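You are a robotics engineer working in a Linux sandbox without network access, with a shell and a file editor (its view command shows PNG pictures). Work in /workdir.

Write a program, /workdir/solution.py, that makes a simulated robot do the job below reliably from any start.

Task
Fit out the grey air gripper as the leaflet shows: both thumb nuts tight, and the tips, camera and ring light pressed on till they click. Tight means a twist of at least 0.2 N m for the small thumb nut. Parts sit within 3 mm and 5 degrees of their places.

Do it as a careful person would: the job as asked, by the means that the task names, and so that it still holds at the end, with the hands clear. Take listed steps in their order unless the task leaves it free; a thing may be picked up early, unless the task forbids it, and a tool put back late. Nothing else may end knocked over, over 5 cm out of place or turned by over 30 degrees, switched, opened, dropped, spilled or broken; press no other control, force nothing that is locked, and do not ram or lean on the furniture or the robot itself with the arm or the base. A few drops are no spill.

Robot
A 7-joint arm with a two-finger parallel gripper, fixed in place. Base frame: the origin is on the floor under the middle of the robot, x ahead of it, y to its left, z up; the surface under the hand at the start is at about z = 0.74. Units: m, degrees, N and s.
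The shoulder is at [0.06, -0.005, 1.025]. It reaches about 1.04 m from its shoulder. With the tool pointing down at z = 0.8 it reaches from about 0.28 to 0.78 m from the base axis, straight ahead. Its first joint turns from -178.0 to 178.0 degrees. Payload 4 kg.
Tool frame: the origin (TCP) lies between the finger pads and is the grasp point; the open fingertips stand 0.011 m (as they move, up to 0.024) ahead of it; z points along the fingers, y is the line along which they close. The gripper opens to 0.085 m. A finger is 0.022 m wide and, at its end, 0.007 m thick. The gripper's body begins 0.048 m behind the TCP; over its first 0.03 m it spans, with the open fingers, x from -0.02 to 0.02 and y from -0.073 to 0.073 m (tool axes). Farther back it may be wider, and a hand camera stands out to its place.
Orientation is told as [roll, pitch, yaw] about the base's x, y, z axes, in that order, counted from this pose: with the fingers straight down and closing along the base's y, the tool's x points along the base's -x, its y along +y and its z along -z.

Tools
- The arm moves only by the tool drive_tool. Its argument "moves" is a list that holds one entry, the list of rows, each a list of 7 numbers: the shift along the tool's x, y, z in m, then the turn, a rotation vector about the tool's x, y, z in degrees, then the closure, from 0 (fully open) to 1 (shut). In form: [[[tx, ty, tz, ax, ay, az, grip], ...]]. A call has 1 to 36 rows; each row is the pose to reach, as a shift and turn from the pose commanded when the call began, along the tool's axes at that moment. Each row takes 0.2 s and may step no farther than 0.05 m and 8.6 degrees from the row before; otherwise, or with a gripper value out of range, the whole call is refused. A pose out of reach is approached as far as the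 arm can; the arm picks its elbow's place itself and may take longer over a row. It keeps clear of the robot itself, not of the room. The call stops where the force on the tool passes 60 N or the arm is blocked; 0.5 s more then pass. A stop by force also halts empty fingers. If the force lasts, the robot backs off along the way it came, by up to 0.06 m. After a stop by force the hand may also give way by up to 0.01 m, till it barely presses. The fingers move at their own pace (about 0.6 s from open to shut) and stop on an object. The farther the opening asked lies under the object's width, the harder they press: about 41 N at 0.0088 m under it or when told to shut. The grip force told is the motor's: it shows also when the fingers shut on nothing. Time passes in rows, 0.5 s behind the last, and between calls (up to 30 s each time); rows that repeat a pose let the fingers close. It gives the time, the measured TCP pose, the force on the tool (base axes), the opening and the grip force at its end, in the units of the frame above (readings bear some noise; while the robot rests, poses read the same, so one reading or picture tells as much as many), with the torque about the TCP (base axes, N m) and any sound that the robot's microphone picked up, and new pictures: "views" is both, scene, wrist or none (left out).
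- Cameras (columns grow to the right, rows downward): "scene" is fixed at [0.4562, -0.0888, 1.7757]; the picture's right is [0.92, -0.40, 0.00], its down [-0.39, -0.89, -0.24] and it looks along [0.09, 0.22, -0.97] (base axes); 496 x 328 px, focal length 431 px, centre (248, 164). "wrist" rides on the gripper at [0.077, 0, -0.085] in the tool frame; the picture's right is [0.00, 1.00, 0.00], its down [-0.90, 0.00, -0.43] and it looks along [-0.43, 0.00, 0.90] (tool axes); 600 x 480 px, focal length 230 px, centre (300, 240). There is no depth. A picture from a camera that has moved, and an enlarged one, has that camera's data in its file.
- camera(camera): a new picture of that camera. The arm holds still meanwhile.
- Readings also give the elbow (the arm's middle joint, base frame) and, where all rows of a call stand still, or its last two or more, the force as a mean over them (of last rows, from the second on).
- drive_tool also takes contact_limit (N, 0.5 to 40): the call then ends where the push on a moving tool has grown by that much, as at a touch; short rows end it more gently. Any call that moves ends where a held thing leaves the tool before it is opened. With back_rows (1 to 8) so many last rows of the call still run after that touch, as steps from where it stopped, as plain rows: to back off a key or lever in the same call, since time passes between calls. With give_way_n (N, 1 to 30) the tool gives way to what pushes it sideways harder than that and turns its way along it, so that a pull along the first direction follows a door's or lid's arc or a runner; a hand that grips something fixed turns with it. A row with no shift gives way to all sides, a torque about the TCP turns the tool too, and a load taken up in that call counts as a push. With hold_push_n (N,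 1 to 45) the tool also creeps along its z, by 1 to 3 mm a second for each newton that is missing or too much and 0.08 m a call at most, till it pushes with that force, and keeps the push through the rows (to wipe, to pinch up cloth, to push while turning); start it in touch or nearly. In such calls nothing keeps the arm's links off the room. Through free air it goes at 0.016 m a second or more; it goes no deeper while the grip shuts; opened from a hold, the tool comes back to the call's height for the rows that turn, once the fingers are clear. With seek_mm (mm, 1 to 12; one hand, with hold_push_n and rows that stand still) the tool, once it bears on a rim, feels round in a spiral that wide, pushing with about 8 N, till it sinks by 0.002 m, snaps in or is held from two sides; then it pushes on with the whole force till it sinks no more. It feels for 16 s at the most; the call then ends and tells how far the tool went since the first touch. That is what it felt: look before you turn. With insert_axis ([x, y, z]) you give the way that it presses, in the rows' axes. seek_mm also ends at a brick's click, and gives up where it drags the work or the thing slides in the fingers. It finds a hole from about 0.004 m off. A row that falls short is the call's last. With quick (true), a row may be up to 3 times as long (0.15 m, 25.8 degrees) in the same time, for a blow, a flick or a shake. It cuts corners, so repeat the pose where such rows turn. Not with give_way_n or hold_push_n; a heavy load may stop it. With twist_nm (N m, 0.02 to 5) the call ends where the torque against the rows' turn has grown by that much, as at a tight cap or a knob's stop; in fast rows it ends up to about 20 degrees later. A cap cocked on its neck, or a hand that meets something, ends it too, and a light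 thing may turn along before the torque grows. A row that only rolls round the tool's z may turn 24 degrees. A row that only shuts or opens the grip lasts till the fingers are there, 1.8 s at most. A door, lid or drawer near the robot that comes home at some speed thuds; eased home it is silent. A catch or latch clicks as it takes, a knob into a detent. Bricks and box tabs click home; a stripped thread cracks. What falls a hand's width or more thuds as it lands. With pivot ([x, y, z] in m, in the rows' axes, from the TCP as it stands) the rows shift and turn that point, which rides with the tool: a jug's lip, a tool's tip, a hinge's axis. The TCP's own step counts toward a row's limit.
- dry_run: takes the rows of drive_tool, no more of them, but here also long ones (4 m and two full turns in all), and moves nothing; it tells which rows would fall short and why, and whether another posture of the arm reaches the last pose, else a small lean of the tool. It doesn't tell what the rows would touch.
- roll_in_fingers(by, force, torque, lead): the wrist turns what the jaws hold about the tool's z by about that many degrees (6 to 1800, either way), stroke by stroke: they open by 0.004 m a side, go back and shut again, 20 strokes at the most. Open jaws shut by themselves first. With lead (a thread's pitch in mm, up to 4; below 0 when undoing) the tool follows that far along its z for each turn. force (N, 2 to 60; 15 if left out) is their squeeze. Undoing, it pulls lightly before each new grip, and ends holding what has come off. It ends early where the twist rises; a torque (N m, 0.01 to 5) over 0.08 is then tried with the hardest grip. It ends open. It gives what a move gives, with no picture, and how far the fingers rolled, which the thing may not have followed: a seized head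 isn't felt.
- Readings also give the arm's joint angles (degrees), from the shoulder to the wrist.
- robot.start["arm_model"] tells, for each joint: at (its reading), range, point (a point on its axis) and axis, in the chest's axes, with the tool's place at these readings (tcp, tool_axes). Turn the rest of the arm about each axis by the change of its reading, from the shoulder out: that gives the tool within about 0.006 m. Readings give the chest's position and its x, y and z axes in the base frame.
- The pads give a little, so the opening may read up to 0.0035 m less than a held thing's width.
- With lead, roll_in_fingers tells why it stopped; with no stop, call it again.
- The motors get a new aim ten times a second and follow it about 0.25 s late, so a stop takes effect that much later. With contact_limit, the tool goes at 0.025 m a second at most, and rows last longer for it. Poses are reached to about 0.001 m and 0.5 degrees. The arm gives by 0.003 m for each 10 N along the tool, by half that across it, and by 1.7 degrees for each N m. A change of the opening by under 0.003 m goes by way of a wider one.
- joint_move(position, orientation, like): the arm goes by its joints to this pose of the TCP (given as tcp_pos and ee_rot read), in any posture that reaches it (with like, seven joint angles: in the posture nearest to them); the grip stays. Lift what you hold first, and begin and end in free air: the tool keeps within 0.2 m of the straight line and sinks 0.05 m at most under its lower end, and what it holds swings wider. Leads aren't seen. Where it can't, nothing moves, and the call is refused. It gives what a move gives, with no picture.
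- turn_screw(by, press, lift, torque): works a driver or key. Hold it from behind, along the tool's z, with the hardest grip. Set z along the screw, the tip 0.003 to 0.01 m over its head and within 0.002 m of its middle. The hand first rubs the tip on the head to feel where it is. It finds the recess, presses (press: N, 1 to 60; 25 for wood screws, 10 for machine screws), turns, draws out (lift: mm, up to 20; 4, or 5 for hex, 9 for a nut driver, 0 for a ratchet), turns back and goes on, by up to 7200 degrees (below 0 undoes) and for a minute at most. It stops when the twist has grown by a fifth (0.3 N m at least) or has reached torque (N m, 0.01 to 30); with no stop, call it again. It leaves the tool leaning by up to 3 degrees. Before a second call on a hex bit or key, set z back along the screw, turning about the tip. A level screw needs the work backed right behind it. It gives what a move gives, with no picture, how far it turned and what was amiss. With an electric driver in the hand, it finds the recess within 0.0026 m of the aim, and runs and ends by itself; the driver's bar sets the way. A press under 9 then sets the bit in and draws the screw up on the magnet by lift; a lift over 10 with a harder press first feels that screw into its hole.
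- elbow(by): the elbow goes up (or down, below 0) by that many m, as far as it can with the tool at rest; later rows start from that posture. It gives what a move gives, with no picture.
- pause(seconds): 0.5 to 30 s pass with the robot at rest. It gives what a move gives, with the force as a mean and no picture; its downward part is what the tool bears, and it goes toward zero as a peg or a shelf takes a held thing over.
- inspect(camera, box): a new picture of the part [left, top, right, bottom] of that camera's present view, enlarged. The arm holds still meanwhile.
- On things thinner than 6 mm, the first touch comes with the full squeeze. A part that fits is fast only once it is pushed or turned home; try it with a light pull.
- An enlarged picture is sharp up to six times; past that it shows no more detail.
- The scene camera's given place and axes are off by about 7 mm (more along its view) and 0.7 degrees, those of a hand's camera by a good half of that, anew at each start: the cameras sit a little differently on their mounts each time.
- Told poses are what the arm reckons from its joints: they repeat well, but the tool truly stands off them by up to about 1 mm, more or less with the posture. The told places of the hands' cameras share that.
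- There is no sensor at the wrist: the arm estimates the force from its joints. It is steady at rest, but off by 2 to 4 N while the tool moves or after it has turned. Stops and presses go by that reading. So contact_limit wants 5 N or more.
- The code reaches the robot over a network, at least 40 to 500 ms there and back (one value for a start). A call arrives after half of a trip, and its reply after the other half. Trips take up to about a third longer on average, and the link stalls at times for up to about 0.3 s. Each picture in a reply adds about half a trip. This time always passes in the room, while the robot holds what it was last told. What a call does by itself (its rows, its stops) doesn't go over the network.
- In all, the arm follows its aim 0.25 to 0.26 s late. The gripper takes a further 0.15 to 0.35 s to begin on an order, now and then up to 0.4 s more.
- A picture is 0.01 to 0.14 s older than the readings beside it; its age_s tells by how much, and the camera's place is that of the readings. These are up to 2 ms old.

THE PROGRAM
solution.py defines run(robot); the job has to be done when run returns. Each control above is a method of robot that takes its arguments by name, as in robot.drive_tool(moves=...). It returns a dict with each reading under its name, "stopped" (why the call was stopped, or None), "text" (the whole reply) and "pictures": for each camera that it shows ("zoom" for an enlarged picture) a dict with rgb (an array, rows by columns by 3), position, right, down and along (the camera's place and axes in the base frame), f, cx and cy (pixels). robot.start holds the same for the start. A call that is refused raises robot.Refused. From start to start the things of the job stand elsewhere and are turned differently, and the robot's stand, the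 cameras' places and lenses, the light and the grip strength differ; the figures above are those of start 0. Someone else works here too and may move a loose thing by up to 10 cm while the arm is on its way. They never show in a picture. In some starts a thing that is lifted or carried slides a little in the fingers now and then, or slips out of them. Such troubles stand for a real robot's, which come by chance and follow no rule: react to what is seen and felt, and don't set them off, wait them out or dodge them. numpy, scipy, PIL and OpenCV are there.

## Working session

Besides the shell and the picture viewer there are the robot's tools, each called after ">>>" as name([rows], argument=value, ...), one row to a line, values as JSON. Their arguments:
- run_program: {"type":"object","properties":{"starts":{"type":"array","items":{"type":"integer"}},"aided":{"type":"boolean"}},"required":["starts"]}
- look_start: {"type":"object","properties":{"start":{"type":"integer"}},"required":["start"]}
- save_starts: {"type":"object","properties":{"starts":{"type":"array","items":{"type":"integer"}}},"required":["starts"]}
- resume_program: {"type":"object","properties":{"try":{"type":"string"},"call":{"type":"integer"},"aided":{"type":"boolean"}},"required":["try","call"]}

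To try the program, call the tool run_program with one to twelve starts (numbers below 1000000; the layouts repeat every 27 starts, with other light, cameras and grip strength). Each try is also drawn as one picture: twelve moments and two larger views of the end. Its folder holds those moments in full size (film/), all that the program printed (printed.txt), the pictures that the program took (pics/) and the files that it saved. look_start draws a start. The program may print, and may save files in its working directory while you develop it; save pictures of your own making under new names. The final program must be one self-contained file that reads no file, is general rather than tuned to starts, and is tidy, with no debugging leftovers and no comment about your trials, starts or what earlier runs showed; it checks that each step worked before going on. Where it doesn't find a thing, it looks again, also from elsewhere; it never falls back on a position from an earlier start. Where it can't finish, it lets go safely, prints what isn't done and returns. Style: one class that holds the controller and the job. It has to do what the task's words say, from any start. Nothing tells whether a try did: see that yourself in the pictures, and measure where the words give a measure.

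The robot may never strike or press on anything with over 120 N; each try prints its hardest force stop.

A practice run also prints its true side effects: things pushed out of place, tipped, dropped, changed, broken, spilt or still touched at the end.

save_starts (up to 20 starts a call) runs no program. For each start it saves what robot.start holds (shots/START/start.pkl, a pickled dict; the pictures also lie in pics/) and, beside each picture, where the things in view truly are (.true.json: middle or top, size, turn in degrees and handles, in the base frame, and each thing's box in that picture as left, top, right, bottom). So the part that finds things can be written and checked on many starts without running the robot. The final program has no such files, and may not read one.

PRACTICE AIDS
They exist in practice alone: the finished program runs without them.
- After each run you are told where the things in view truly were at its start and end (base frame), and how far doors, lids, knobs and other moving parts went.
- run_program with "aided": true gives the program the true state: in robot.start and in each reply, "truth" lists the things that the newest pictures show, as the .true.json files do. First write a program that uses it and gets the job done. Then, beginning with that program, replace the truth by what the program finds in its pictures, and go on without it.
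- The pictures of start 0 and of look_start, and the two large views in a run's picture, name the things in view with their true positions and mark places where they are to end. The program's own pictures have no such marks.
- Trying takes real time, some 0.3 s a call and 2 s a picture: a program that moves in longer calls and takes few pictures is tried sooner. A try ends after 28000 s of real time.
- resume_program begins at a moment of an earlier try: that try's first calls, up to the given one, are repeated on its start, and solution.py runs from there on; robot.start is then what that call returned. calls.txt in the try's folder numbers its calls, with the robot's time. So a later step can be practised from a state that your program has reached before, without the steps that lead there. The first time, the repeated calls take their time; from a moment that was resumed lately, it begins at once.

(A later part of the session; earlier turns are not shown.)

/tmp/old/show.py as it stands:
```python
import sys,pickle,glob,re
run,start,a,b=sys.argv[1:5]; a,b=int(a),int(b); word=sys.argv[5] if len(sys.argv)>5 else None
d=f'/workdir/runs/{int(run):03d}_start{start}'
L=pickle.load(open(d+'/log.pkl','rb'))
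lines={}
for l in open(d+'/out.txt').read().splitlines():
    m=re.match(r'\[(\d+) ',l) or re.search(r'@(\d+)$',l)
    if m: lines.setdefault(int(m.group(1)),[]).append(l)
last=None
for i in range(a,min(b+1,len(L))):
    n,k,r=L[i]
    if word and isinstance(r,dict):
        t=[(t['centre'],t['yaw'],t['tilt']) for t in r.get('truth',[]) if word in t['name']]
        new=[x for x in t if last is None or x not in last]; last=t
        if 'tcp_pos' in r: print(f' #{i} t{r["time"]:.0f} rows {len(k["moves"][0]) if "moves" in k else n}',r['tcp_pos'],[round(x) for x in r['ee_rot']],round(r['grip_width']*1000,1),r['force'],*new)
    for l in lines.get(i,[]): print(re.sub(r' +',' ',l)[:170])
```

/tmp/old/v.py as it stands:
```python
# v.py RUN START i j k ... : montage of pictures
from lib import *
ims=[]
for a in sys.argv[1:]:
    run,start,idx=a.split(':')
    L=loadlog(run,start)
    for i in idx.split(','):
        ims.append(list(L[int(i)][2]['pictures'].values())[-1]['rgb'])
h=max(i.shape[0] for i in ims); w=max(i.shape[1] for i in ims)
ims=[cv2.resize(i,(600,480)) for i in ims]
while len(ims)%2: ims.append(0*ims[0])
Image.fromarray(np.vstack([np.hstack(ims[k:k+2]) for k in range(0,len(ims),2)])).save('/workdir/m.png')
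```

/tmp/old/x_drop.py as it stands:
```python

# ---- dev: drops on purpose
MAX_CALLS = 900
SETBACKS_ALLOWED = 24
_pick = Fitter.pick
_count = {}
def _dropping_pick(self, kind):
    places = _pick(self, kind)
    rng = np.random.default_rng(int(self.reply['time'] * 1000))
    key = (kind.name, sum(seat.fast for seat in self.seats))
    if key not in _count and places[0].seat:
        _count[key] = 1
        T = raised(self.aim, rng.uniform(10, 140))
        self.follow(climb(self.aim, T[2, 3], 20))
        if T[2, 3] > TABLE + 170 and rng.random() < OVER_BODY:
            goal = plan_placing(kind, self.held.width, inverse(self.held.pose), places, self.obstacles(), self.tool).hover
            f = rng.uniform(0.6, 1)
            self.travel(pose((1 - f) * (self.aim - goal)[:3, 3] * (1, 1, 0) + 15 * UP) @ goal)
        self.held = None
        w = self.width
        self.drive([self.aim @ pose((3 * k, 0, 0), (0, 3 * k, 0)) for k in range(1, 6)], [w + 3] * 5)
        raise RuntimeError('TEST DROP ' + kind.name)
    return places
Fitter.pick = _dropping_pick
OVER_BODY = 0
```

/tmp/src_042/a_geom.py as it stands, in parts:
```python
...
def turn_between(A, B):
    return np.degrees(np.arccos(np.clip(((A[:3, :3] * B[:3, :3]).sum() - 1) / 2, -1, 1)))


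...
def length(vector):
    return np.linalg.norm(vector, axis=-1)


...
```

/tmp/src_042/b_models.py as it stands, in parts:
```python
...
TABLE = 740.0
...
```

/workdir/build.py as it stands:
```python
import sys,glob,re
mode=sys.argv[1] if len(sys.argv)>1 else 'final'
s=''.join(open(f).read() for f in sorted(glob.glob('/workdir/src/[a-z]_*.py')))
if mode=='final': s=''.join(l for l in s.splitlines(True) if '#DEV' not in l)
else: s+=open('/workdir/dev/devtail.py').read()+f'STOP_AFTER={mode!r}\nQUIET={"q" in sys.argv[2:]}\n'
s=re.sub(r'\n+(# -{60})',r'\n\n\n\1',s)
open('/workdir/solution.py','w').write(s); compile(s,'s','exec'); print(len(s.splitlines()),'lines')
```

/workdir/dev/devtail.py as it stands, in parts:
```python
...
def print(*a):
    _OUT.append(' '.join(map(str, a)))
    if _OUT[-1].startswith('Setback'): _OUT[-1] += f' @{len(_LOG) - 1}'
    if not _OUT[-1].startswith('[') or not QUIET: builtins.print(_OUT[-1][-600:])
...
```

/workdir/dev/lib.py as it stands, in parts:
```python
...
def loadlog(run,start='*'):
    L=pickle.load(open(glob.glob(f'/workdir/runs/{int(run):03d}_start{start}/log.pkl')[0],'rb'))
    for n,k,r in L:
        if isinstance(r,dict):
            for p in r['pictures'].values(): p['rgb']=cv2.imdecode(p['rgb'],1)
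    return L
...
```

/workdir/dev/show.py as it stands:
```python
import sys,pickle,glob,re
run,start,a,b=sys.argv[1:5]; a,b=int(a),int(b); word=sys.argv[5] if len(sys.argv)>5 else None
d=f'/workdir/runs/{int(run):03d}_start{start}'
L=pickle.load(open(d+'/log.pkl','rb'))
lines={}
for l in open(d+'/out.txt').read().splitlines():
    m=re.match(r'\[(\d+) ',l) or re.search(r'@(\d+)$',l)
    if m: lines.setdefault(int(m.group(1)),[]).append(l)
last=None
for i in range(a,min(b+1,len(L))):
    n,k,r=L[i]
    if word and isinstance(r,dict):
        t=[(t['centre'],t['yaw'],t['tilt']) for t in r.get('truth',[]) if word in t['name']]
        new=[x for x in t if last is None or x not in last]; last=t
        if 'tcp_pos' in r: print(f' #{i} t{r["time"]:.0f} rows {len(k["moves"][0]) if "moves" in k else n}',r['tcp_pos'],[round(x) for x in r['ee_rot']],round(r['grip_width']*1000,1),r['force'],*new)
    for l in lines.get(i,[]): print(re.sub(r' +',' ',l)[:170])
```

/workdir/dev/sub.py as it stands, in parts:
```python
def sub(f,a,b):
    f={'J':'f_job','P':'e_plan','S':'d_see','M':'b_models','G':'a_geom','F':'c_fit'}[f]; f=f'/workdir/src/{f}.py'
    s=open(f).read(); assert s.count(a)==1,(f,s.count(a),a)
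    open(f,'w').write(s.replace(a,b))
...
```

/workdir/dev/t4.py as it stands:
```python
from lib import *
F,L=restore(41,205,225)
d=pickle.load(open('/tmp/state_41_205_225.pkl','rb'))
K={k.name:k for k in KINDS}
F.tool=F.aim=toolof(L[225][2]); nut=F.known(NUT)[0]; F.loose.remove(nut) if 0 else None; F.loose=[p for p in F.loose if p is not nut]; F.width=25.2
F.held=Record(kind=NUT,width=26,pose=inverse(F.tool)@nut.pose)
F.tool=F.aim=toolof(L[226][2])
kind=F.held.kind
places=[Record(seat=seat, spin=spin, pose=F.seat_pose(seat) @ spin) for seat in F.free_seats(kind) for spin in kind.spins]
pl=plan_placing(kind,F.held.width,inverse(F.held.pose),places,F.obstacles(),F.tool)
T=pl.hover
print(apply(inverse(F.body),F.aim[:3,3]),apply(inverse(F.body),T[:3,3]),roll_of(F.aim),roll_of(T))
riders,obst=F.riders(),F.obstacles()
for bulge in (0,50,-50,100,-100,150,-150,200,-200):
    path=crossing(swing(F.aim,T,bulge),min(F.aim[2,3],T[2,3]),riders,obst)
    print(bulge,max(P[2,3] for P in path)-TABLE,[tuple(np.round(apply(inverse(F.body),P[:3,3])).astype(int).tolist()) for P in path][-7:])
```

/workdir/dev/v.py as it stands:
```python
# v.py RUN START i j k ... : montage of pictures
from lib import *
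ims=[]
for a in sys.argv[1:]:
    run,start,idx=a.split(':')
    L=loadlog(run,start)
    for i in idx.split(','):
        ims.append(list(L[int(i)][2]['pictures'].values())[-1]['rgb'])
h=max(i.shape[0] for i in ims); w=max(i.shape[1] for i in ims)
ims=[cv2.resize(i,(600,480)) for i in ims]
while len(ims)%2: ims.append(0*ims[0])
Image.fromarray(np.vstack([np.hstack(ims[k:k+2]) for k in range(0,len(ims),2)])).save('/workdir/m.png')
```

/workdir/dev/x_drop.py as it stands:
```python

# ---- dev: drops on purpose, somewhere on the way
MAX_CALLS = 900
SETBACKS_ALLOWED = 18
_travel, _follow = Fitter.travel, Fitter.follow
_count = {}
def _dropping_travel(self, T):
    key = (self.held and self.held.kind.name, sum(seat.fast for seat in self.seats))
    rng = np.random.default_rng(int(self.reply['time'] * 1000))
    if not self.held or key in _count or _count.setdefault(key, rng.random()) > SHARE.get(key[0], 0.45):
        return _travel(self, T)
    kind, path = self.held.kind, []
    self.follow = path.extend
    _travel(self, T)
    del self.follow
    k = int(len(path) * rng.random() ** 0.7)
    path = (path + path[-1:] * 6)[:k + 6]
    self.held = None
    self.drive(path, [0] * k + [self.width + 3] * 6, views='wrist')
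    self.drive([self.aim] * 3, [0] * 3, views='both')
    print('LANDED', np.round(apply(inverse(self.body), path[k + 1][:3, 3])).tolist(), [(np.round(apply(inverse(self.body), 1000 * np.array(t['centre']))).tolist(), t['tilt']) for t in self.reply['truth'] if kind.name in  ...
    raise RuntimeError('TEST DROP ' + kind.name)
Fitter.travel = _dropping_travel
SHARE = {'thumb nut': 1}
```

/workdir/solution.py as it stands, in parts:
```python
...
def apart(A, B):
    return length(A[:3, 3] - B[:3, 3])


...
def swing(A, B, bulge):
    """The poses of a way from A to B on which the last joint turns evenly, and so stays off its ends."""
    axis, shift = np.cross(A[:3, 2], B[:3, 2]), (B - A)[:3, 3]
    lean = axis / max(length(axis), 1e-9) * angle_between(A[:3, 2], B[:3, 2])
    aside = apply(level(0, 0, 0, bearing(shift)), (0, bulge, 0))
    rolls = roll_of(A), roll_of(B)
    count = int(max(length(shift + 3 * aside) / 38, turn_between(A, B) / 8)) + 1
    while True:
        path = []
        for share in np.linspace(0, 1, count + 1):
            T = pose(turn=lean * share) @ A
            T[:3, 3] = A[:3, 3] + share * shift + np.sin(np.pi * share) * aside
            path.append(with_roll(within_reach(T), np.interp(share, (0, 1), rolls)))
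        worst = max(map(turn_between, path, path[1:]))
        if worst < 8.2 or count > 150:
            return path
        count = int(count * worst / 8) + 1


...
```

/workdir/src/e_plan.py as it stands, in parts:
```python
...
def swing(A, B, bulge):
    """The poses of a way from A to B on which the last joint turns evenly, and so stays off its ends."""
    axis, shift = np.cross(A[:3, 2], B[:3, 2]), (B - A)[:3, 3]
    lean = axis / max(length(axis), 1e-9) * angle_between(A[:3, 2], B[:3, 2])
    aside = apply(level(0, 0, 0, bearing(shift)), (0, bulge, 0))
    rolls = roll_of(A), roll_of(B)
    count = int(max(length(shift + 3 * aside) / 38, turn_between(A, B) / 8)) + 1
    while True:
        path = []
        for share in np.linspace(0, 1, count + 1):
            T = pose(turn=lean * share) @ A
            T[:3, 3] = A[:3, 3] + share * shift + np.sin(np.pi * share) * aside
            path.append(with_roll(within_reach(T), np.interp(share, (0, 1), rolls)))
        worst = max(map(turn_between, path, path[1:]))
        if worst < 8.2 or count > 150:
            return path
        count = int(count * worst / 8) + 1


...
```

```bash
cd /workdir && cat src/c_fit.py src/d_see.py
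```

```text
# ---------------------------------------------------------------------------- edge fitting


def project(view, points):
    """Array coordinates (column, row) of points in the camera's frame."""
    return view.f * points[..., :2] / np.maximum(points[..., 2:], 1.0) + view.centre


def in_picture(view, pixels, border=3):
    rows, columns = view.rgb.shape[:2]
    return ((pixels >= border) & (pixels <= (columns - 1 - border, rows - 1 - border))).all(-1)


def visible_edges(view, thing, T, screens=()):
    """Indices of the edge points in sight. T and the screens' poses are in the camera's frame."""
    eye = inverse(T)[:3, 3]
    rays = eye - thing.points
    a, b = ((face * rays).sum(1) > 0 for face in thing.faces)
    index = np.flatnonzero(np.where(thing.sharp, a | b, a != b))
    index = index[in_picture(view, project(view, apply(T, thing.points[index])))]
    index = index[~hidden(thing, eye, thing.points[index])]
    for screen, S in screens:
        back = inverse(S)
        index = index[~hidden(screen, back[:3, 3], apply(back @ T, thing.points[index]), 0.6)]
    return index


def edge_offsets(view, pixels, normals, reach, keep=5):
    """Offsets and strengths of the strongest picture edges along each normal."""
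    steps = np.arange(-reach - 2, reach + 3)
    line = pixels[:, None] + steps[:, None] * normals[:, None]
    side = normals[:, None, ::-1] * (1, -1)
    profile = sum(cv2.remap(view.smooth, (line + k * side).astype(np.float32), None, cv2.INTER_LINEAR,
                            borderMode=cv2.BORDER_REPLICATE) for k in (-1.5, 0, 1.5)) / 3
    slope = length(profile[:, 2:] - profile[:, :-2])
    before, here, after = slope[:, :-2], slope[:, 1:-1], slope[:, 2:]
    contrast = here / (6 + 0.1 * profile[:, 2:-2].mean(2))
    strength = np.where((here > before) & (here >= after) & (contrast > 0.6), contrast / (contrast + 1.5), 0)
    offset = steps[2:-2] + 0.5 * (after - before) / np.maximum(2 * here - before - after, 1e-6)
    best = np.argsort(-strength, axis=1)[:, :keep]
    strength = np.take_along_axis(strength, best, 1)
    return np.where(strength > 0, np.take_along_axis(offset, best, 1), 1e3), strength


def fit_edges(sightings, spread, reaches, start=None):
    """Finds the parameters that lay the shapes' edges on the pictures' edges.

    A sighting is (view, shape, function from the parameters to its pose in the camera's frame, screens).
    The spread is the parameters' expected size and the reaches are the search widths, round by round.
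    Returns the parameters and, for each sighting, the share of its edges that was found.
    """
    spread = np.asarray(spread, float)
    x = np.zeros(len(spread)) if start is None else np.array(start, float)
    shares = np.zeros(len(sightings))
    for reach in reaches:
        terms = []
        for number, (view, thing, place, screens) in enumerate(sightings):
            T = place(x)
            index = visible_edges(view, thing, T, screens)
            if len(index) < 8:
                continue
            points = thing.points[index]
            pixels = project(view, apply(T, points))
            along = project(view, apply(T, points + 0.1 * thing.tangents[index])) - pixels
            normals = along[:, ::-1] * (1, -1) / np.maximum(length(along), 1e-9)[:, None]
            scale = view.f / np.median(apply(T, points)[:, 2])
            slopes = np.stack([((project(view, apply(place(x + step), points)) - pixels) * normals).sum(1) / 0.01
                               for step in 0.01 * np.eye(len(x))], axis=1)
            width = int(max(3, reach * scale))
            weight = np.clip(length(along) / (0.1 * scale), 0, 1) * thing.weights[index]
            terms.append((number, slopes, *edge_offsets(view, pixels, normals, width), width, scale, weight))
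        change = np.zeros(len(x))
        for narrowing in (0.6, 0.5, 0.4, 0.3, 0.25):
            normal, right = np.diag(spread ** -2.0), -x / spread ** 2
            for number, slopes, offsets, strengths, width, scale, weight in terms:
                sigma = narrowing * width
                miss = offsets - (slopes @ change)[:, None]
                belief = strengths ** 2 * np.exp(-0.5 * (miss / sigma) ** 2)
                total = belief.sum(1) + 1e-12
                trust = weight * total / (total + 0.08) / max(sigma, 0.25 * scale) ** 2
                normal += slopes.T @ (slopes * trust[:, None])
                right += slopes.T @ (trust * (belief * offsets).sum(1) / total)
                shares[number] = np.average(np.abs(miss).min(1) < max(1.2, 0.4 * scale), weights=weight + 1e-9)
            change = np.linalg.solve(normal, right)
        x += change
    return x, shares


# ---------------------------------------------------------------------------- finding things in pictures


def make_view(picture, camera, screens=()):
    """A picture with its camera's pose and what screens it: (shape, pose in the camera's frame)."""
    rgb = np.ascontiguousarray(picture["rgb"])
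    return Record(rgb=rgb, smooth=cv2.GaussianBlur(rgb.astype(np.float32), (0, 0), 0.8), f=picture["f"],
                  centre=np.array([picture["cx"], picture["cy"]]) - 0.5, camera=camera, screens=list(screens))


def told_camera(picture):
    T = np.eye(4)
    T[:3, :3] = Rotation.from_matrix(np.c_[picture["right"], picture["down"], picture["along"]]).as_matrix()
    T[:3, 3] = 1000 * np.asarray(picture["position"])
    return T


def pixel_of(view, points):
    return project(view, apply(inverse(view.camera), points))


def point_at(view, pixel, height):
    """Where the pixel's ray meets the level plane of that height."""
    ray = view.camera[:3, :3] @ np.r_[(np.asarray(pixel) - view.centre) / view.f, 1]
    return view.camera[:3, 3] + ray * (height - view.camera[2, 3]) / min(ray[2], -1e-3)


def paint(canvas, view, solids, T, value=1, origin=(0, 0)):
    """Fills in the outlines of convex solids that have the pose T in the camera's frame."""
    for piece in solids:
        points = apply(T, piece)
        front, behind = points[points[:, 2] > 10], points[points[:, 2] <= 10, None]
        if len(front):
            cuts = front + (behind - front) * (10 - front[:, 2:]) / (behind - front)[..., 2:]
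            points = np.vstack([front, cuts.reshape(-1, 3)])
            outline = cv2.convexHull(np.round((project(view, points) - origin) * 8).astype(np.int32))
            cv2.fillConvexPoly(canvas, outline, value, shift=3)
    return canvas


def covered(view, things, grow=0):
    """The mask of the pixels under these (shape, pose in the camera's frame)."""
    canvas = np.zeros(view.rgb.shape[:2], np.uint8)
    for thing, T in things:
        paint(canvas, view, thing.solids, T)
    return cv2.dilate(canvas, np.ones((2 * grow + 1,) * 2, np.uint8)) > 0


def table_colour(view):
    """The colour of the table, which is the large warm surface in a wide picture."""
    pixels = view.smooth[::3, ::3].reshape(-1, 3)
    pixels = pixels[pixels.mean(1) > 60]
    warmth = np.log((pixels[:, 0] + 1) / (pixels[:, 2] + 1))
    return np.median(pixels[np.abs(warmth - np.percentile(warmth, 85)) < 0.05], axis=0)


def tints(view, table):
    """For each pixel, as logarithms against the table: red over green, blue over green, brightness."""
    red, green, blue = np.moveaxis(np.log(view.smooth / table + 0.03), 2, 0)
    return red - green, blue - green, (red + green + blue) / 3


def plan_view(view, values, xs, ys, height):
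    """The picture's values laid out on a level grid."""
    grid = np.stack([*np.meshgrid(xs, ys), np.full((len(ys), len(xs)), height)], axis=-1)
    return cv2.remap(values.astype(np.float32), pixel_of(view, grid).astype(np.float32), None, cv2.INTER_LINEAR)


def find_large_thing(views, colour, thing, surround, heights, around, radius, yaws, widest=None, cell=5.0):
    """The pose on the table at which the shape best covers pixels of that colour, and its surround none.

    Both are compared with the pictures in slices at these heights. Regions over the widest size don't count.
    """
    xs, ys = (np.arange(c - radius, c + radius, cell) for c in around[:2])
    layers = np.zeros((len(heights), len(ys), len(xs)), np.float32)
    for view in views:
        votes = np.where(colour(*tints(view, table_colour(view))), 1.0, -1.0) * ~covered(view, view.screens, 4)
        for layer, z in zip(layers, heights):
            plan = plan_view(view, votes, xs, ys, TABLE + z)
            if widest and z:
                disc = cv2.getStructuringElement(cv2.MORPH_ELLIPSE, (int(widest / cell),) * 2)
                plan[(cv2.morphologyEx((plan >= 0).astype(np.uint8), cv2.MORPH_OPEN, disc) > 0) & (plan > 0)] = 0
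            layer += plan
    half = int(length(surround.corners[:, :2]).max() / cell) + 1
    flat = np.array([(x, y, 0) for y in range(-half, half + 1) for x in range(-half, half + 1)]) * cell
    inside, outside = (np.array([(distance(solid, flat + (0, 0, z)) < cell / 2).reshape(2 * half + 1, -1)
                                 for z in heights]) for solid in (thing, surround))
    best = (-np.inf, None)
    for yaw in yaws:
        spin = cv2.getRotationMatrix2D((half, half), -float(yaw), 1)
        score = sum(cv2.filter2D(layer, -1, cv2.warpAffine(kernel, spin, kernel.shape), borderType=cv2.BORDER_CONSTANT)
                    for layer, kernel in zip(layers, inside / inside.sum() - outside / outside.sum()))
        row, column = np.unravel_index(score.argmax(), score.shape)
        if score[row, column] > best[0]:
            best = (score[row, column], level(xs[column], ys[row], TABLE, yaw))
    return best[1]


def seen_from(view, things):
    """These (shape, pose) in the camera's frame, with the view's own screens."""
    back = inverse(view.camera)
    return view.screens + [(thing, back @ T) for thing, T in things]


def refine(views, thing, T, spread, reaches, others=(), frame=None):
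    """The pose near T that fits the pictures' edges, and the share of its edges that was found.

    The spread tells how far it may shift along and turn about the frame's axes. The other things may screen it.
    """
    middle = apply(T, thing.middle)
    frame = pose(middle) if frame is None else frame
    local, free = inverse(frame) @ T, np.flatnonzero(spread)

    def moved(x):
        change = np.zeros(6)
        change[free] = x[:-1]
        return frame @ pose(change[:3], change[3:]) @ local

    def sighting(view):
        # The last parameter slides it along the line of sight, since blur alters how large a thing looks.
        back = inverse(view.camera)
        ray = apply(back, middle) / length(apply(back, middle))
        return view, thing, lambda x: pose(ray * x[-1]) @ back @ moved(x), seen_from(view, others)

    x, shares = fit_edges([sighting(view) for view in views], [*np.asarray(spread)[free], 40 / thing.radius], reaches)
    return moved(x), shares.mean()


def colour_mask(kind, tint):
    """The pixels of the part's colour, with the shaded ones beside them."""
    own = kind.colour(*tint)
    beside = cv2.dilate(own.view(np.uint8), np.ones((5, 5), np.uint8)) > 0
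    return own | (beside & (tint[2] < -0.4)) | (kind.dark & (tint[2] < -0.8))


def part_masks(view, table, kind, others):
    """The pixels that may show the part, and those that would show it if it were there."""
    tint, screened = tints(view, table), covered(view, seen_from(view, others), 1)
    mask = (colour_mask(kind, tint) & ~screened) | (kind.colour(*tint) & (kind is not RING))
    return mask, mask | ~screened


def blobs(mask):
    """(area, centre) of the mask's patches, the largest first."""
    _, _, stats, centres = cv2.connectedComponentsWithStats(
        cv2.morphologyEx(mask.view(np.uint8), cv2.MORPH_OPEN, np.ones((3, 3), np.uint8)))
    return sorted(zip(stats[1:, cv2.CC_STAT_AREA], centres[1:]), key=first, reverse=True)


def match_outline(view, thing, T, mask, open_to_view, slack):
    """How well the thing's outline can be laid on the mask by a shift of up to slack, and that shift in pixels."""
    seen = inverse(view.camera) @ T
    pixels = project(view, apply(seen, thing.corners))
    scale = view.f / max(apply(seen, thing.middle)[2], 50)
    rim, slack = int(5 * scale) + 2, int(slack * scale) + 1
    low = np.floor(pixels.min(0)) - rim
    size = np.minimum(np.ceil(pixels.max(0)) + rim - low + 1, 900).astype(int)
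    inside = paint(np.zeros(size[::-1], np.float32), view, thing.solids, seen, origin=low)
    around = cv2.dilate(inside, np.ones((2 * rim + 1,) * 2, np.uint8)) - inside

    def count(where, stamp):
        window = cv2.warpAffine(where.view(np.uint8), np.c_[np.eye(2), slack - low], tuple(size + 2 * slack))
        return cv2.matchTemplate(window.astype(np.float32), stamp, cv2.TM_CCORR)

    due = 0.8 * count(open_to_view, inside) + 0.2 * inside.sum()
    score = count(mask, inside) / (due + count(mask, around) + 1)
    row, column = np.unravel_index(score.argmax(), score.shape)
    return score[row, column], np.array([column, row]) - slack


def rest_on_table(view, kind, pixel, mask, open_to_view, fixed):
    """How a part that shows about this pixel rests on the table, with a score for the match."""
    def matches(rest):
        middle = apply(rest, kind.bulk.middle)
        for yaw in range(0, kind.spin if abs(rest[2, 2]) > 0.9 else 360, ANY_SPIN):
            centred = level(0, 0, 0, yaw) @ level(*-middle[:2], 0) @ rest
            T = level(*point_at(view, pixel, middle[2])[:2], 0) @ centred
            score, shift = match_outline(view, kind.bulk, T, mask, open_to_view, 0.7 * kind.bulk.radius)
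            yield (score - 0.1 * (rest is not kind.rests[0]),
                   level(*point_at(view, pixel + shift, middle[2])[:2], 0) @ centred)

    guesses = sorted((guess for rest in kind.rests for guess in heapq.nlargest(4, matches(rest), key=first)),
                     key=first, reverse=True)
    best = Record(kind=kind, pose=guesses[0][1], score=0.0, stray=False, rivals=[T for _, T in guesses])
    for score, guess in guesses:
        if score > max(0.45, best.score):
            T, share = refine([view], kind.shape, guess, (3, 3, 0, 0, 0, 10), (4, 3, 2, 2), fixed)
            if score * share > best.score:
                best.pose, best.score = T, score * share
                best.dev = (round(float(score), 2), round(float(share), 2))  #DEV
    return best


def spot_parts(view, table, body, fixed):
    """The loose parts that a wide picture shows on the table; the fixed things are (shape, pose)."""
    tint, found = tints(view, table), []
    screened = covered(view, seen_from(view, fixed), 2)
    fittings = covered(view, seen_from(view, [(AIR_FITTINGS, body)]), 2)
    others = covered(view, seen_from(view, [(thing, T) for thing, T in fixed if thing is not BODY_BULK]), 2)
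    for kind in KINDS:
        seeds = kind.colour(*tint) & ~(screened if kind is RING else others | (fittings & (kind is FINGER)))
        mask = seeds | (colour_mask(kind, tint) & ~screened)
        open_to_view = mask | ~screened
        if kind is CAMERA:
            seeds = mask & (cv2.dilate(seeds.view(np.uint8), np.ones((21, 21), np.uint8)) > 0)
        for area, centre in blobs(seeds):
            place = point_at(view, centre, TABLE + kind.bulk.middle[2])
            size = (kind.bulk.radius * view.f / apply(inverse(view.camera), place)[2]) ** 2
            if not max(12, 0.1 * size) < area < 5 * size or length(place - SHOULDER) > 1040:
                continue
            part = rest_on_table(view, kind, centre, mask, open_to_view, fixed)
            if part.score > 0.27 and all(apart(other.pose, part.pose) > 14 for other in found if other.kind is kind):
                found.append(part)
        screened |= covered(view, seen_from(view, [(part.kind.bulk, part.pose) for part in found]), 2)
    return found


def is_missing(view, table, part, others):
    """Whether the picture shows the part's place well, and the part isn't there."""
    kind, points = part.kind, apply(inverse(view.camera) @ part.pose, part.kind.bulk.points)
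    in_sight = (in_picture(view, project(view, points)) & (points[:, 2] > 30) & (length(points) < 500)
                & ~behind(seen_from(view, others), (0, 0, 0), points, -0.6))
    return (in_sight.mean() > 0.6
            and match_outline(view, kind.bulk, part.pose, *part_masks(view, table, kind, others), 3)[0] < 0.3)


def settle(views, thing, guesses, spread, reaches, others=(), frame=None):
    """The best of the fits that start from these guesses."""
    return max((refine(views, thing, T, spread, reaches, others, frame) for T in guesses), key=lambda fit: fit[1])


def evidence(view, thing, T, share, others):
    """How much speaks for a fit: the edges in sight that were found, less those that weren't."""
    in_sight = visible_edges(view, thing, inverse(view.camera) @ T, seen_from(view, others))
    return (2 * share - 1) * thing.weights[in_sight].sum()


def stray_points(views, table, kind, lookalikes):
    """Points at which three or more pictures show the part's colour outside the lookalikes, the likeliest first."""
    rays = [(view.camera[:3, 3], point_at(view, centre, TABLE) - view.camera[:3, 3]) for view in views for _, centre
            in blobs(kind.colour(*tints(view, table)) & ~covered(view, seen_from(view, lookalikes), 2))[:6]]
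    eyes, ways = np.reshape(rays, (-1, 2, 3)).transpose(1, 0, 2)
    across = np.eye(3) - ways[:, None] * ways[:, :, None] / length(ways)[:, None, None] ** 2

    def meeting(index):
        return np.linalg.solve(across[index].sum(0), np.einsum("nij,nj->i", across[index], eyes[index]))

    found = []
    for pair in map(list, itertools.combinations(range(len(rays)), 2)):
        if angle_between(*ways[pair]) > 12 and -8 < meeting(pair)[2] - TABLE < 190:
            close = length(np.einsum("nij,nj->ni", across, meeting(pair) - eyes)) < 0.35 * kind.bulk.radius + 2
            if close.sum() >= 3 and close[pair].all():
                found.append((close.sum(), meeting(close)))
    return [point for _, point in sorted(found, key=first, reverse=True)]


def colour_share(views, table, kind, points, others):
    """For each point, in what share of the pictures that have it in sight it shows the part's colour."""
    votes = sights = 0
    for view in views:
        seen = apply(inverse(view.camera), points)
        in_sight = in_picture(view, project(view, seen)) & ~behind(seen_from(view, others), (0, 0, 0), seen)
        mask = part_masks(view, table, kind, others)[0].astype(float)
        votes, sights = votes + in_sight * map_coordinates(mask.T, project(view, seen).T, order=1), sights + in_sight
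    return votes / (sights + 0.3)


def stray_poses(views, table, kind, point, others, half=26, count=150):
    """Unlike poses about this point, turned any way, in which the part best fills the space that has its colour."""
    thing, chance = kind.bulk, np.random.default_rng(0)
    cell = (1.7 * thing.radius + 5) / half
    grid = np.stack(np.mgrid[-half:half, -half:half, -half:half], axis=-1)
    filled = colour_share(views, table, kind, point + cell * grid.reshape(-1, 3), others).reshape(grid.shape[:3]) ** 3
    probes = chance.uniform(thing.low - 3, thing.high + 3, (2000, 3))
    probes = probes[distance(thing, probes) < 3][:500]
    weights = np.where(distance(thing, probes) < 0, 1, -0.3)
    poses = np.array([pose((half,) * 3, turn) for turn in Rotation.random(count, 0).as_rotvec(degrees=True)])
    scores = np.full(count, -np.inf)
    for stride in np.geomspace(6, 0.15, 200):
        tried = poses.copy()
        tried[:, :3, :3] = Rotation.from_rotvec(chance.normal(0, stride / 9, (count, 3))).as_matrix() @ poses[:, :3, :3]
        tried[:, :3, 3] += chance.normal(0, stride, (count, 3))
        cells = tried[:, :3, :3] @ (probes - thing.middle).T / cell + tried[:, :3, 3:]
        score = map_coordinates(filled, cells.swapaxes(0, 1), order=1) @ weights
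        poses[score > scores], scores = tried[score > scores], np.maximum(score, scores)
    guesses = []
    for T in poses[np.argsort(-scores)]:
        T = pose(point + cell * (T[:3, 3] - half), turn_of(T)) @ pose(-thing.middle)
        if all(turn_between(pose_change(kind, T, other), np.eye(4)) > 12 for other in guesses):
            guesses.append(T)
    return guesses[:10]


def calibrate(views, mount, body):
    """The camera's mount and the body's pose from close pictures all round it, and the shares of edges found."""
    tools = [view.camera @ inverse(mount) for view in views]
    guesses = [body @ pose((x, y, 0)) for x, y in ((0, 0), (0, 12), (0, -12), (12, 0), (-12, 0))]
    seen = [settle([view], BODY, guesses, (10, 10, 5, 0, 0, 2), (12, 8, 5, 3, 2, 1.5))[0] for view in views]
    rows = np.vstack([np.c_[np.eye(3)[:, :2], -tool[:3, :3]] for tool in tools])
    start = np.zeros(9 + 3 * len(views))
    start[:5] = np.linalg.lstsq(rows, np.ravel([T[:3, 3] - body[:3, 3] for T in seen]), rcond=None)[0]

    def poses(x):
        return pose(x[2:5]) @ mount @ pose(turn=x[5:8]), pose((*x[:2], 0)) @ body @ level(0, 0, 0, x[8])

    def place(k, x):
        camera, thing = poses(x)
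        return inverse(pose(x[9 + 3 * k:12 + 3 * k]) @ tools[k] @ camera) @ thing

    sightings = [(view, BODY, functools.partial(place, k), view.screens) for k, view in enumerate(views)]
    spread = [20, 20, 8, 8, 8, 1, 1, 1, 3] + [0.2] * 3 * len(views)
    x, shares = fit_edges(sightings, spread, (4, 3, 2, 1.5, 1, 1), start)
    return *poses(x), shares


def find_leaflet(views, body):
    """The pose of the leaflet on its easel, and the share of its edges that was found."""
    yaw = bearing(body[:, 0])
    T = find_large_thing(views, is_paper, LEAFLET_FACE, LEAFLET_SURROUND, heights=(0, 15, 35, 70, 110, 150),
                         around=apply(body, (0, 250, 0)), radius=650, yaws=yaw + np.arange(-48, 49, 3), cell=8.0)
    return refine(views[1:], LEAFLET_FACE, T, (20, 20, 0, 0, 0, 4), (20, 14, 10, 6, 4), [(BODY_BULK, body)])
```

```bash
cd /workdir/dev && export OMP_NUM_THREADS=1 OPENBLAS_NUM_THREADS=1 && cat sub.py && python - <<'E'
from sub import *
sub('P','''    count = int(max(length(shift + 3 * aside) / 38, turn_between(A, B) / 8)) + 1
''','''    count = int(max(length(shift + 3 * aside) / 38, turn_between(A, B) / 8)) + 1
''')
sub('P','''            T[:3, 3] = A[:3, 3] + share * shift + np.sin(np.pi * share) * aside
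''','''            onward = np.sin(np.pi * share / 2) ** 2 if bulge else share
            T[:3, 3] = A[:3, 3] + onward * shift + np.sin(np.pi * share) * aside
''')
E
cat >> t4.py <<'E'
    print('    mean',np.mean([P[2,3] for P in path])-TABLE,len(path),max(map(apart,path,path[1:])))
E
python t4.py
```

```text
def sub(f,a,b):
    f={'J':'f_job','P':'e_plan','S':'d_see','M':'b_models','G':'a_geom','F':'c_fit'}[f]; f=f'/workdir/src/{f}.py'
    s=open(f).read(); assert s.count(a)==1,(f,s.count(a),a)
    open(f,'w').write(s.replace(a,b))
def between(f,a,b,new):
    f={'J':'f_job','P':'e_plan','S':'d_see','M':'b_models','G':'a_geom','F':'c_fit'}[f]; f=f'/workdir/src/{f}.py'
    s=open(f).read(); i=s.index(a); j=s.index(b,i+1)
    open(f,'w').write(s[:i]+new+s[j:])
[293.99 -62.89  60.6 ] [-66.64   0.18 161.8 ] 47.96342651949393 37.5494258932579
0 209.79999999999995 [(150, -38, 152), (114, -31, 177), (78, -25, 202), (42, -19, 210), (5, -12, 210), (-31, -6, 210), (-67, 0, 210)]
    mean 165.99207613138105 11 44.33165942061151
50 201.79999999999995 [(131, -85, 136), (79, -76, 161), (31, -63, 186), (-11, -48, 202), (-43, -31, 202), (-62, -15, 202), (-67, 0, 202)]
    mean 153.31215071625854 12 57.78901562125335
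-50 209.79999999999995 [(148, 13, 177), (97, 22, 202), (47, 27, 202), (2, 27, 210), (-33, 22, 210), (-57, 13, 210), (-67, 0, 194)]
    mean 167.64276883280843 12 57.78901562125335
100 185.79999999999995 [(75, -125, 110), (34, -112, 128), (-3, -95, 153), (-33, -73, 178), (-54, -49, 186), (-66, -24, 186), (-67, 0, 186)]
    mean 135.31803077691234 14 47.720865341637506
-100 193.79999999999995 [(109, 70, 126), (66, 72, 144), (25, 68, 169), (-10, 58, 194), (-38, 42, 194), (-57, 23, 194), (-67, 0, 194)]
    mean 141.6035303667278 14 47.720865341637506
150 177.79999999999995 [(21, -156, 110), (-8, -137, 110), (-32, -114, 120), (-51, -87, 145), (-63, -59, 170), (-68, -29, 178), (-67, 0, 178)]
    mean 123.99638762601705 17 40.74192058464347
-150 177.79999999999995 [(69, 117, 110), (35, 109, 110), (4, 95, 128), (-22, 77, 153), (-43, 54, 153), (-58, 28, 178), (-67, 0, 178)]
    mean 123.93767333911 17 40.74192058464342
200 177.79999999999995 [(-14, -179, 110), (-34, -155, 110), (-50, -127, 110), (-61, -97, 128), (-68, -65, 153), (-70, -33, 178), (-67, 0, 178)]
    mean 119.67069104870939 20 41.29676811883294
-200 177.79999999999995 [(46, 122, 110), (19, 118, 110), (-7, 113, 110), (-29, 90, 128), (-46, 62, 153), (-59, 32, 178), (-67, 0, 178)]
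    mean 119.67092170905812 20 41.296768118833114
```

```bash
cd /workdir/dev && export OMP_NUM_THREADS=1 OPENBLAS_NUM_THREADS=1 && python - <<'E'
from sub import *
sub('P','''        worst = max(map(turn_between, path, path[1:]))
''','''        worst = max(max(turn_between(P, Q), apart(P, Q) / 5) for P, Q in zip(path, path[1:]))
''')
sub('P','''    """The poses of a way from A to B on which the last joint turns evenly, and so stays off its ends."""''',
'''    """The poses of a straight or arched way from A to B. The last joint turns evenly, and so stays off its ends."""''')
E
python t4.py | grep mean; cd .. && python build.py final && awk 'length>120' solution.py | wc -l; python -m pyflakes solution.py 2>&1 | head; grep -n "dev\b\|DEV\|log(" solution.py | head
```

```text
    mean 165.99207613138105 11 44.33165942061151
    mean 145.94130029769985 16 45.06499528089508
    mean 158.43809944490476 16 45.71032920280276
    mean 132.13129736241433 16 41.64710061928033
    mean 138.25497686688755 16 41.75333383459394
    mean 123.99638762601705 17 40.74192058464347
    mean 123.93767333911 17 40.74192058464342
    mean 119.67069104870939 20 41.29676811883294
    mean 119.67092170905812 20 41.296768118833114
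1882 lines
0
python3.13: No module named pyflakes
469:    warmth = np.log((pixels[:, 0] + 1) / (pixels[:, 2] + 1))
475:    red, green, blue = np.moveaxis(np.log(view.smooth / table + 0.03), 2, 0)
```

```bash
cd /workdir/dev && python show.py 42 219 25 100 | cut -c1-200 | head -60; python show.py 42 223 500 575 | cut -c1-200 | tail -30
```

```text
[25 51s] grip 12.00 [0.47 0.12 0.64] [0.7, 0.6, -0.2]
[28 55s] held [ 0.06 0.16 -0.1 ] [-0. 0.09 -0. ] 0.97
[28 55s] seat [ 0.1 -0.04 0.03] -0.00 0.78
[30 61s] lower [-0.28 -0.7 -0.14] [-1.0, 0.5, 0.6] True 0
[34 66s] seated [-0.25 -0.42 0. ] -0.04 0.92
[34 66s] pick finger [568.33 285.41 740. ] cost 0.40 w 16 lean 0.00 roll 6.25 room 6.00 [0. 0. 3.] [0. 0. 3.] direct
[38 71s] part [568.68 287.9 740. ] [ -0. -0. -143.86] 0.99 (0.78, 0.97)
[42 79s] grip 16.10 [ 0.13 0.27 -0.31] [-0.1, 1.5, -0.5]
[44 85s] ! ['heard: thud', 'stopped in row 12: the held thing left the tool; the commanded pose is now the measured one']
Setback: the finger slipped @45
[51 94s] pick finger [566.43 219.1 740. ] cost 0.37 w 16 lean 0.00 roll -12.75 room 6.00 [0. 0. 3.] [0. 0. 3.] direct
[56 101s] part [566.34 218.28 740. ] [ -0. -0. -169.88] 1.00 (0.78, 0.96)
[59 109s] grip 16.10 [-0.03 0.35 0.09] [-1.2, -0.3, 0.0]
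[62 115s] held [-4.73 0.39 -3.19] [-0. -5.33 -0. ] 0.45
[62 115s] held slid [-1.24 0.39 -2.55] 0.34
[62 115s] held again [ 0.1 -0.89 3.57] [ 0.2 11.74 -0. ] 0.57
[65 118s] held [-0.25 0.02 -0.04] [ 0. -0.41 0. ] 0.50
[65 118s] held again [19.37 0.48 8.59] [-0.42 25.47 0.03] 0.50
[68 123s] held [ 2.37 -0.07 -0.99] [ 0. 1.94 -0. ] 0.36
[68 123s] held slid [ 2.8 -0.03 -0.2 ] 0.35
[68 123s] held again [-19.05 0.55 5.46] [ 0.15 -11.08 -0.12] 0.54
Setback: the finger sits badly in the fingers @68
[79 144s] pick finger [599.18 102.11 771.7 ] cost 0.86 w 16 lean 0.10 roll -57.09 room 6.00 [0. 0. 3.] [0. 0. 3.] REGRASP
[84 162s] part [599.27 101.05 771.7 ] [ 97.82 -45.16 97.82] 0.87 (0.73, 0.88)
[84 162s] rival [599.27 101.06 771.7 ] [ 97.82 -45.16 97.82] 0.87
[87 172s] grip 16.10 [ 0.11 -0.3 0.06] [-0.4, -0.9, -0.3]
[89 179s] ! ['stopped in row 23: the held thing left the tool; the commanded pose is now the measured one']
Setback: the finger slipped @90
[96 188s] pick finger [583.13 86.95 771.7 ] cost 10.49 w 16 lean 30.00 roll 52.33 room 6.00 [0. 0. 3.] [0. 0. 3.] REGRASP
[512 1214s] rival [581.43 -51.28 752. ] [ 3.7 179.96 -0. ] 0.91
[515 1225s] grip 44.10 [ 0.07 -0.44 0.26] [-0.1, 0.3, 1.3]
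[517 1230s] ! ['out of reach, approached as far as the arm can: row 1']
[517 1230s] elbow [-40.7, 51.3, -14.3, 102.3, -54.5, 43.1, 137.3]
[520 1238s] held [0.31 0.22 0.22] [-0. -0.43 0. ] 0.83
[522 1243s] lower [ 0.32 -0.25 -0.72] [1.4, -0.6, 0.9] True 3
[525 1248s] pick ring light [ 491.39 -160.53 762. ] cost 7.75 w 44 lean 30.00 roll -43.16 room 6.00 [0. 0. 3.] [0. 0. 3.] direct
[529 1255s] part [ 496.1 -158.69 762. ] [-96.92 46.13 96.92] 1.00 (0.71, 1.0)
[529 1255s] rival [ 496.1 -158.69 762. ] [-96.92 46.13 96.92] 1.00
[529 1255s] pick ring light [ 496.1 -158.69 762. ] cost 7.21 w 44 lean 30.00 roll -44.03 room 6.00 [0. 0. 3.] [0. 0. 3.] direct
[532 1261s] part [ 496.39 -158.51 762. ] [-96.9 46.15 96.9 ] 1.00 (0.73, 0.99)
[532 1261s] rival [ 488.8 -149.16 762. ] [ 39.76 83.48 -39.76] 0.80
[532 1261s] pick ring light [ 488.8 -149.16 762. ] cost 5.56 w 44 lean 45.00 roll -33.06 room 6.00 [0. 0. 3.] [0. 0. 3.] direct
[536 1268s] part [ 497.47 -159.53 762. ] [-96.75 46.31 96.75] 0.89 (0.73, 0.9)
[536 1268s] rival [ 497.47 -159.53 762. ] [-96.75 46.31 96.75] 0.89
[539 1276s] pick ring light [ 496.71 -158.42 762. ] cost 7.42 w 44 lean 30.00 roll -43.30 room 6.00 [0. 0. 3.] [0. 0. 3.] direct
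[544 1287s] part [ 496.35 -158.18 762. ] [-96.9 46.15 96.9 ] 1.00 (0.73, 1.0)
[544 1287s] rival [ 496.35 -158.18 762. ] [-96.9 46.15 96.9 ] 1.00
[547 1296s] grip 42.40 [0.37 0.21 0.39] [0.5, 0.2, 0.2]
[551 1306s] held [-0.37 -0.04 -0.52] [-0. 3.99 -0. ] 0.99
[552 1309s] ! ['out of reach, approached as far as the arm can: row 1']
[552 1309s] elbow [-43.4, 48.8, -16.5, 102.4, -62.3, 56.4, -38.3]
[556 1325s] held [0.65 0.03 1.27] [-0. 2.9 0. ] 1.00
[556 1325s] held slid [1.28 0.02 0.38] 1.00
[556 1325s] seat [-0.16 0.04 -0.02] 0.31 0.88
[558 1330s] lower [-0.44 0.32 14.08] [-0.9, -0.5, 0.5] True 3
Setback: the ring light sits badly in the fingers @559
[561 1337s] ! ['out of reach, approached as far as the arm can: row 1']
[561 1337s] elbow [45.0, 55.4, 21.2, 90.4, 49.4, 66.4, 43.6]
[571 1358s] pick ring light [449.06 122.34 740. ] cost 0.51 w 44 lean 0.00 roll 84.98 room 6.00 [0. 0. 3.] [0. 0. 3.] direct
```

```bash
cd /workdir/dev && python v.py 42:219:28,62,65,68
```

```text
(no output)
```

View /workdir/m.png

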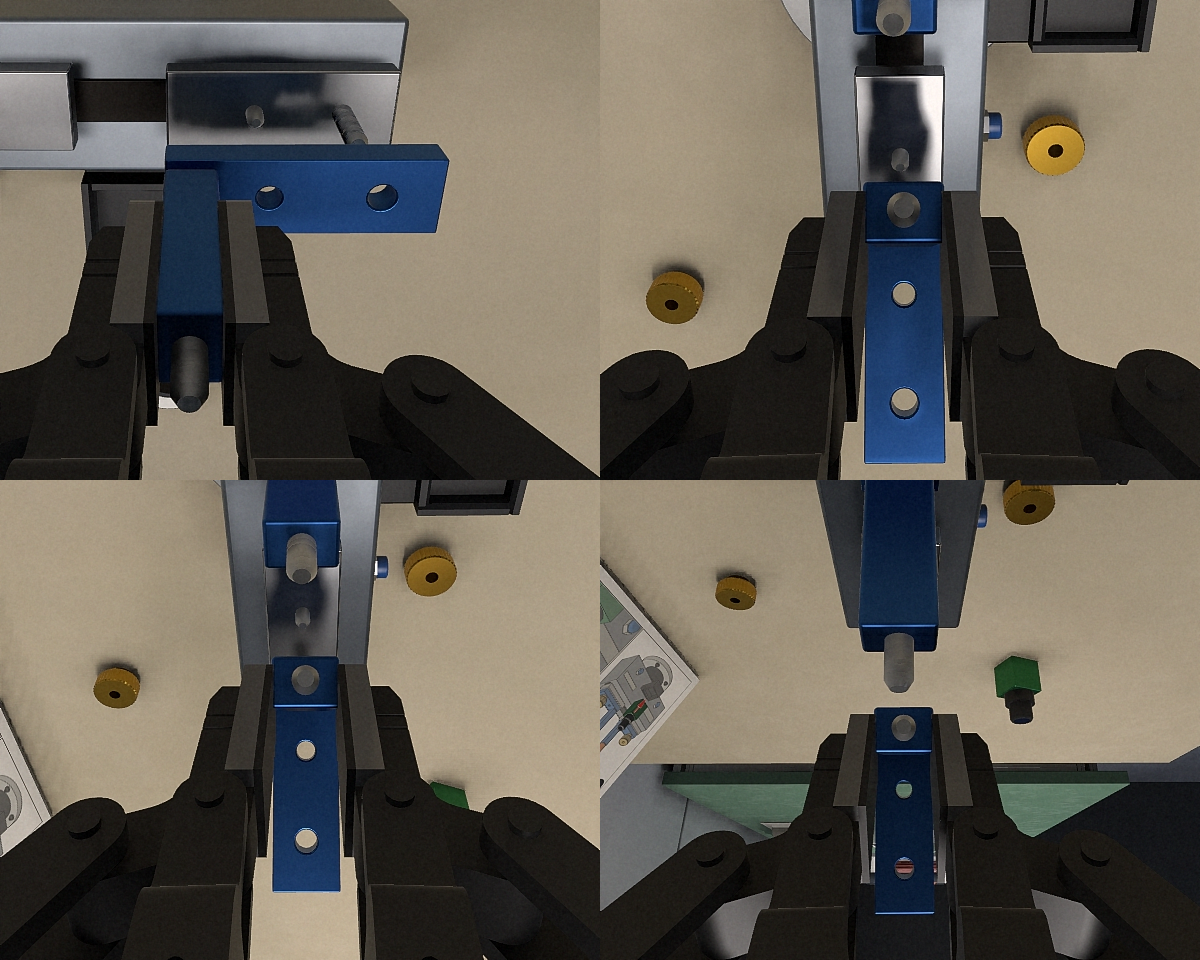

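```bash
cd /workdir/dev && export OMP_NUM_THREADS=1 OPENBLAS_NUM_THREADS=1 && cat > t5.py <<'E'
from lib import *
L=loadlog(42,219)
for i in range(56,70):
    n,k,r=L[i]
    print(i,n,np.array(r.get('tcp_pos',[0]))*1000,r.get('ee_rot'),r.get('grip_width'),r.get('gripper_force'),r.get('force'),r.get('heard'),[(np.array(t['centre'])*1000,t['tilt']) for t in r.get('truth',[]) if 'finger' in t['name']] if r['pictures'] else '')
E
python t5.py; time python state.py /tmp/src_042 42 219 62 65 68
```

```text
56 inspect [0] None None None None None [(array([566., 217., 773.]), 0), (array([ 600., -148.,  868.]), 0)]
57 drive_tool [591.9 222.5 790.9] [-0.2, -0.1, -170.0] 0.026 0.1 [1.1, 0.1, -1.5] None 
58 drive_tool [591.8 223.2 788.1] [0.3, 0.0, -170.0] 0.0264 0.0 [-1.4, -0.2, -0.2] None 
59 drive_tool [591.9 223.2 788.3] [0.2, 0.0, -170.0] 0.0161 43.8 [-1.2, -0.3, 0.0] None 
60 drive_tool [592.  223.  821.3] [-0.2, 0.0, -169.4] 0.0161 44.1 [-1.3, -0.6, -1.6] None 
61 drive_tool [598.5 -77.3 922.1] [-0.2, 0.5, 89.9] 0.0161 43.8 [-1.8, -1.4, -0.7] None 
62 inspect [0] None None None None None [(array([599., -50., 900.]), 37), (array([ 600., -148.,  868.]), 0)]
63 drive_tool [599.9 -86.5 931.2] [0.1, -12.0, 90.1] 0.0161 43.8 [-0.1, -1.7, 0.3] None 
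64 drive_tool [599.8 -86.9 919. ] [0.5, -11.7, 90.0] 0.0161 43.8 [-0.4, -2.7, -1.4] None 
65 inspect [0] None None None None None [(array([599., -56., 903.]), 50), (array([ 600., -148.,  868.]), 0)]
66 drive_tool [600.3 -92.6 926.3] [-0.1, -37.4, 90.1] 0.0161 43.7 [-2.2, -2.7, -0.5] None 
67 drive_tool [599.6 -92.9 917.6] [-0.1, -37.3, 90.1] 0.0161 44.2 [-2.6, -2.8, -0.6] None 
68 inspect [0] None None None None None [(array([599., -58., 917.]), 75), (array([ 600., -148.,  868.]), 0)]
69 drive_tool [599.6 -92.9 917.7] [-0.1, -37.3, 90.1] 0.0161 44.0 [-2.4, -3.0, -0.2] None 
Setback: the finger slipped
real	0m22.395s
user	0m22.242s
sys	0m0.186s
```

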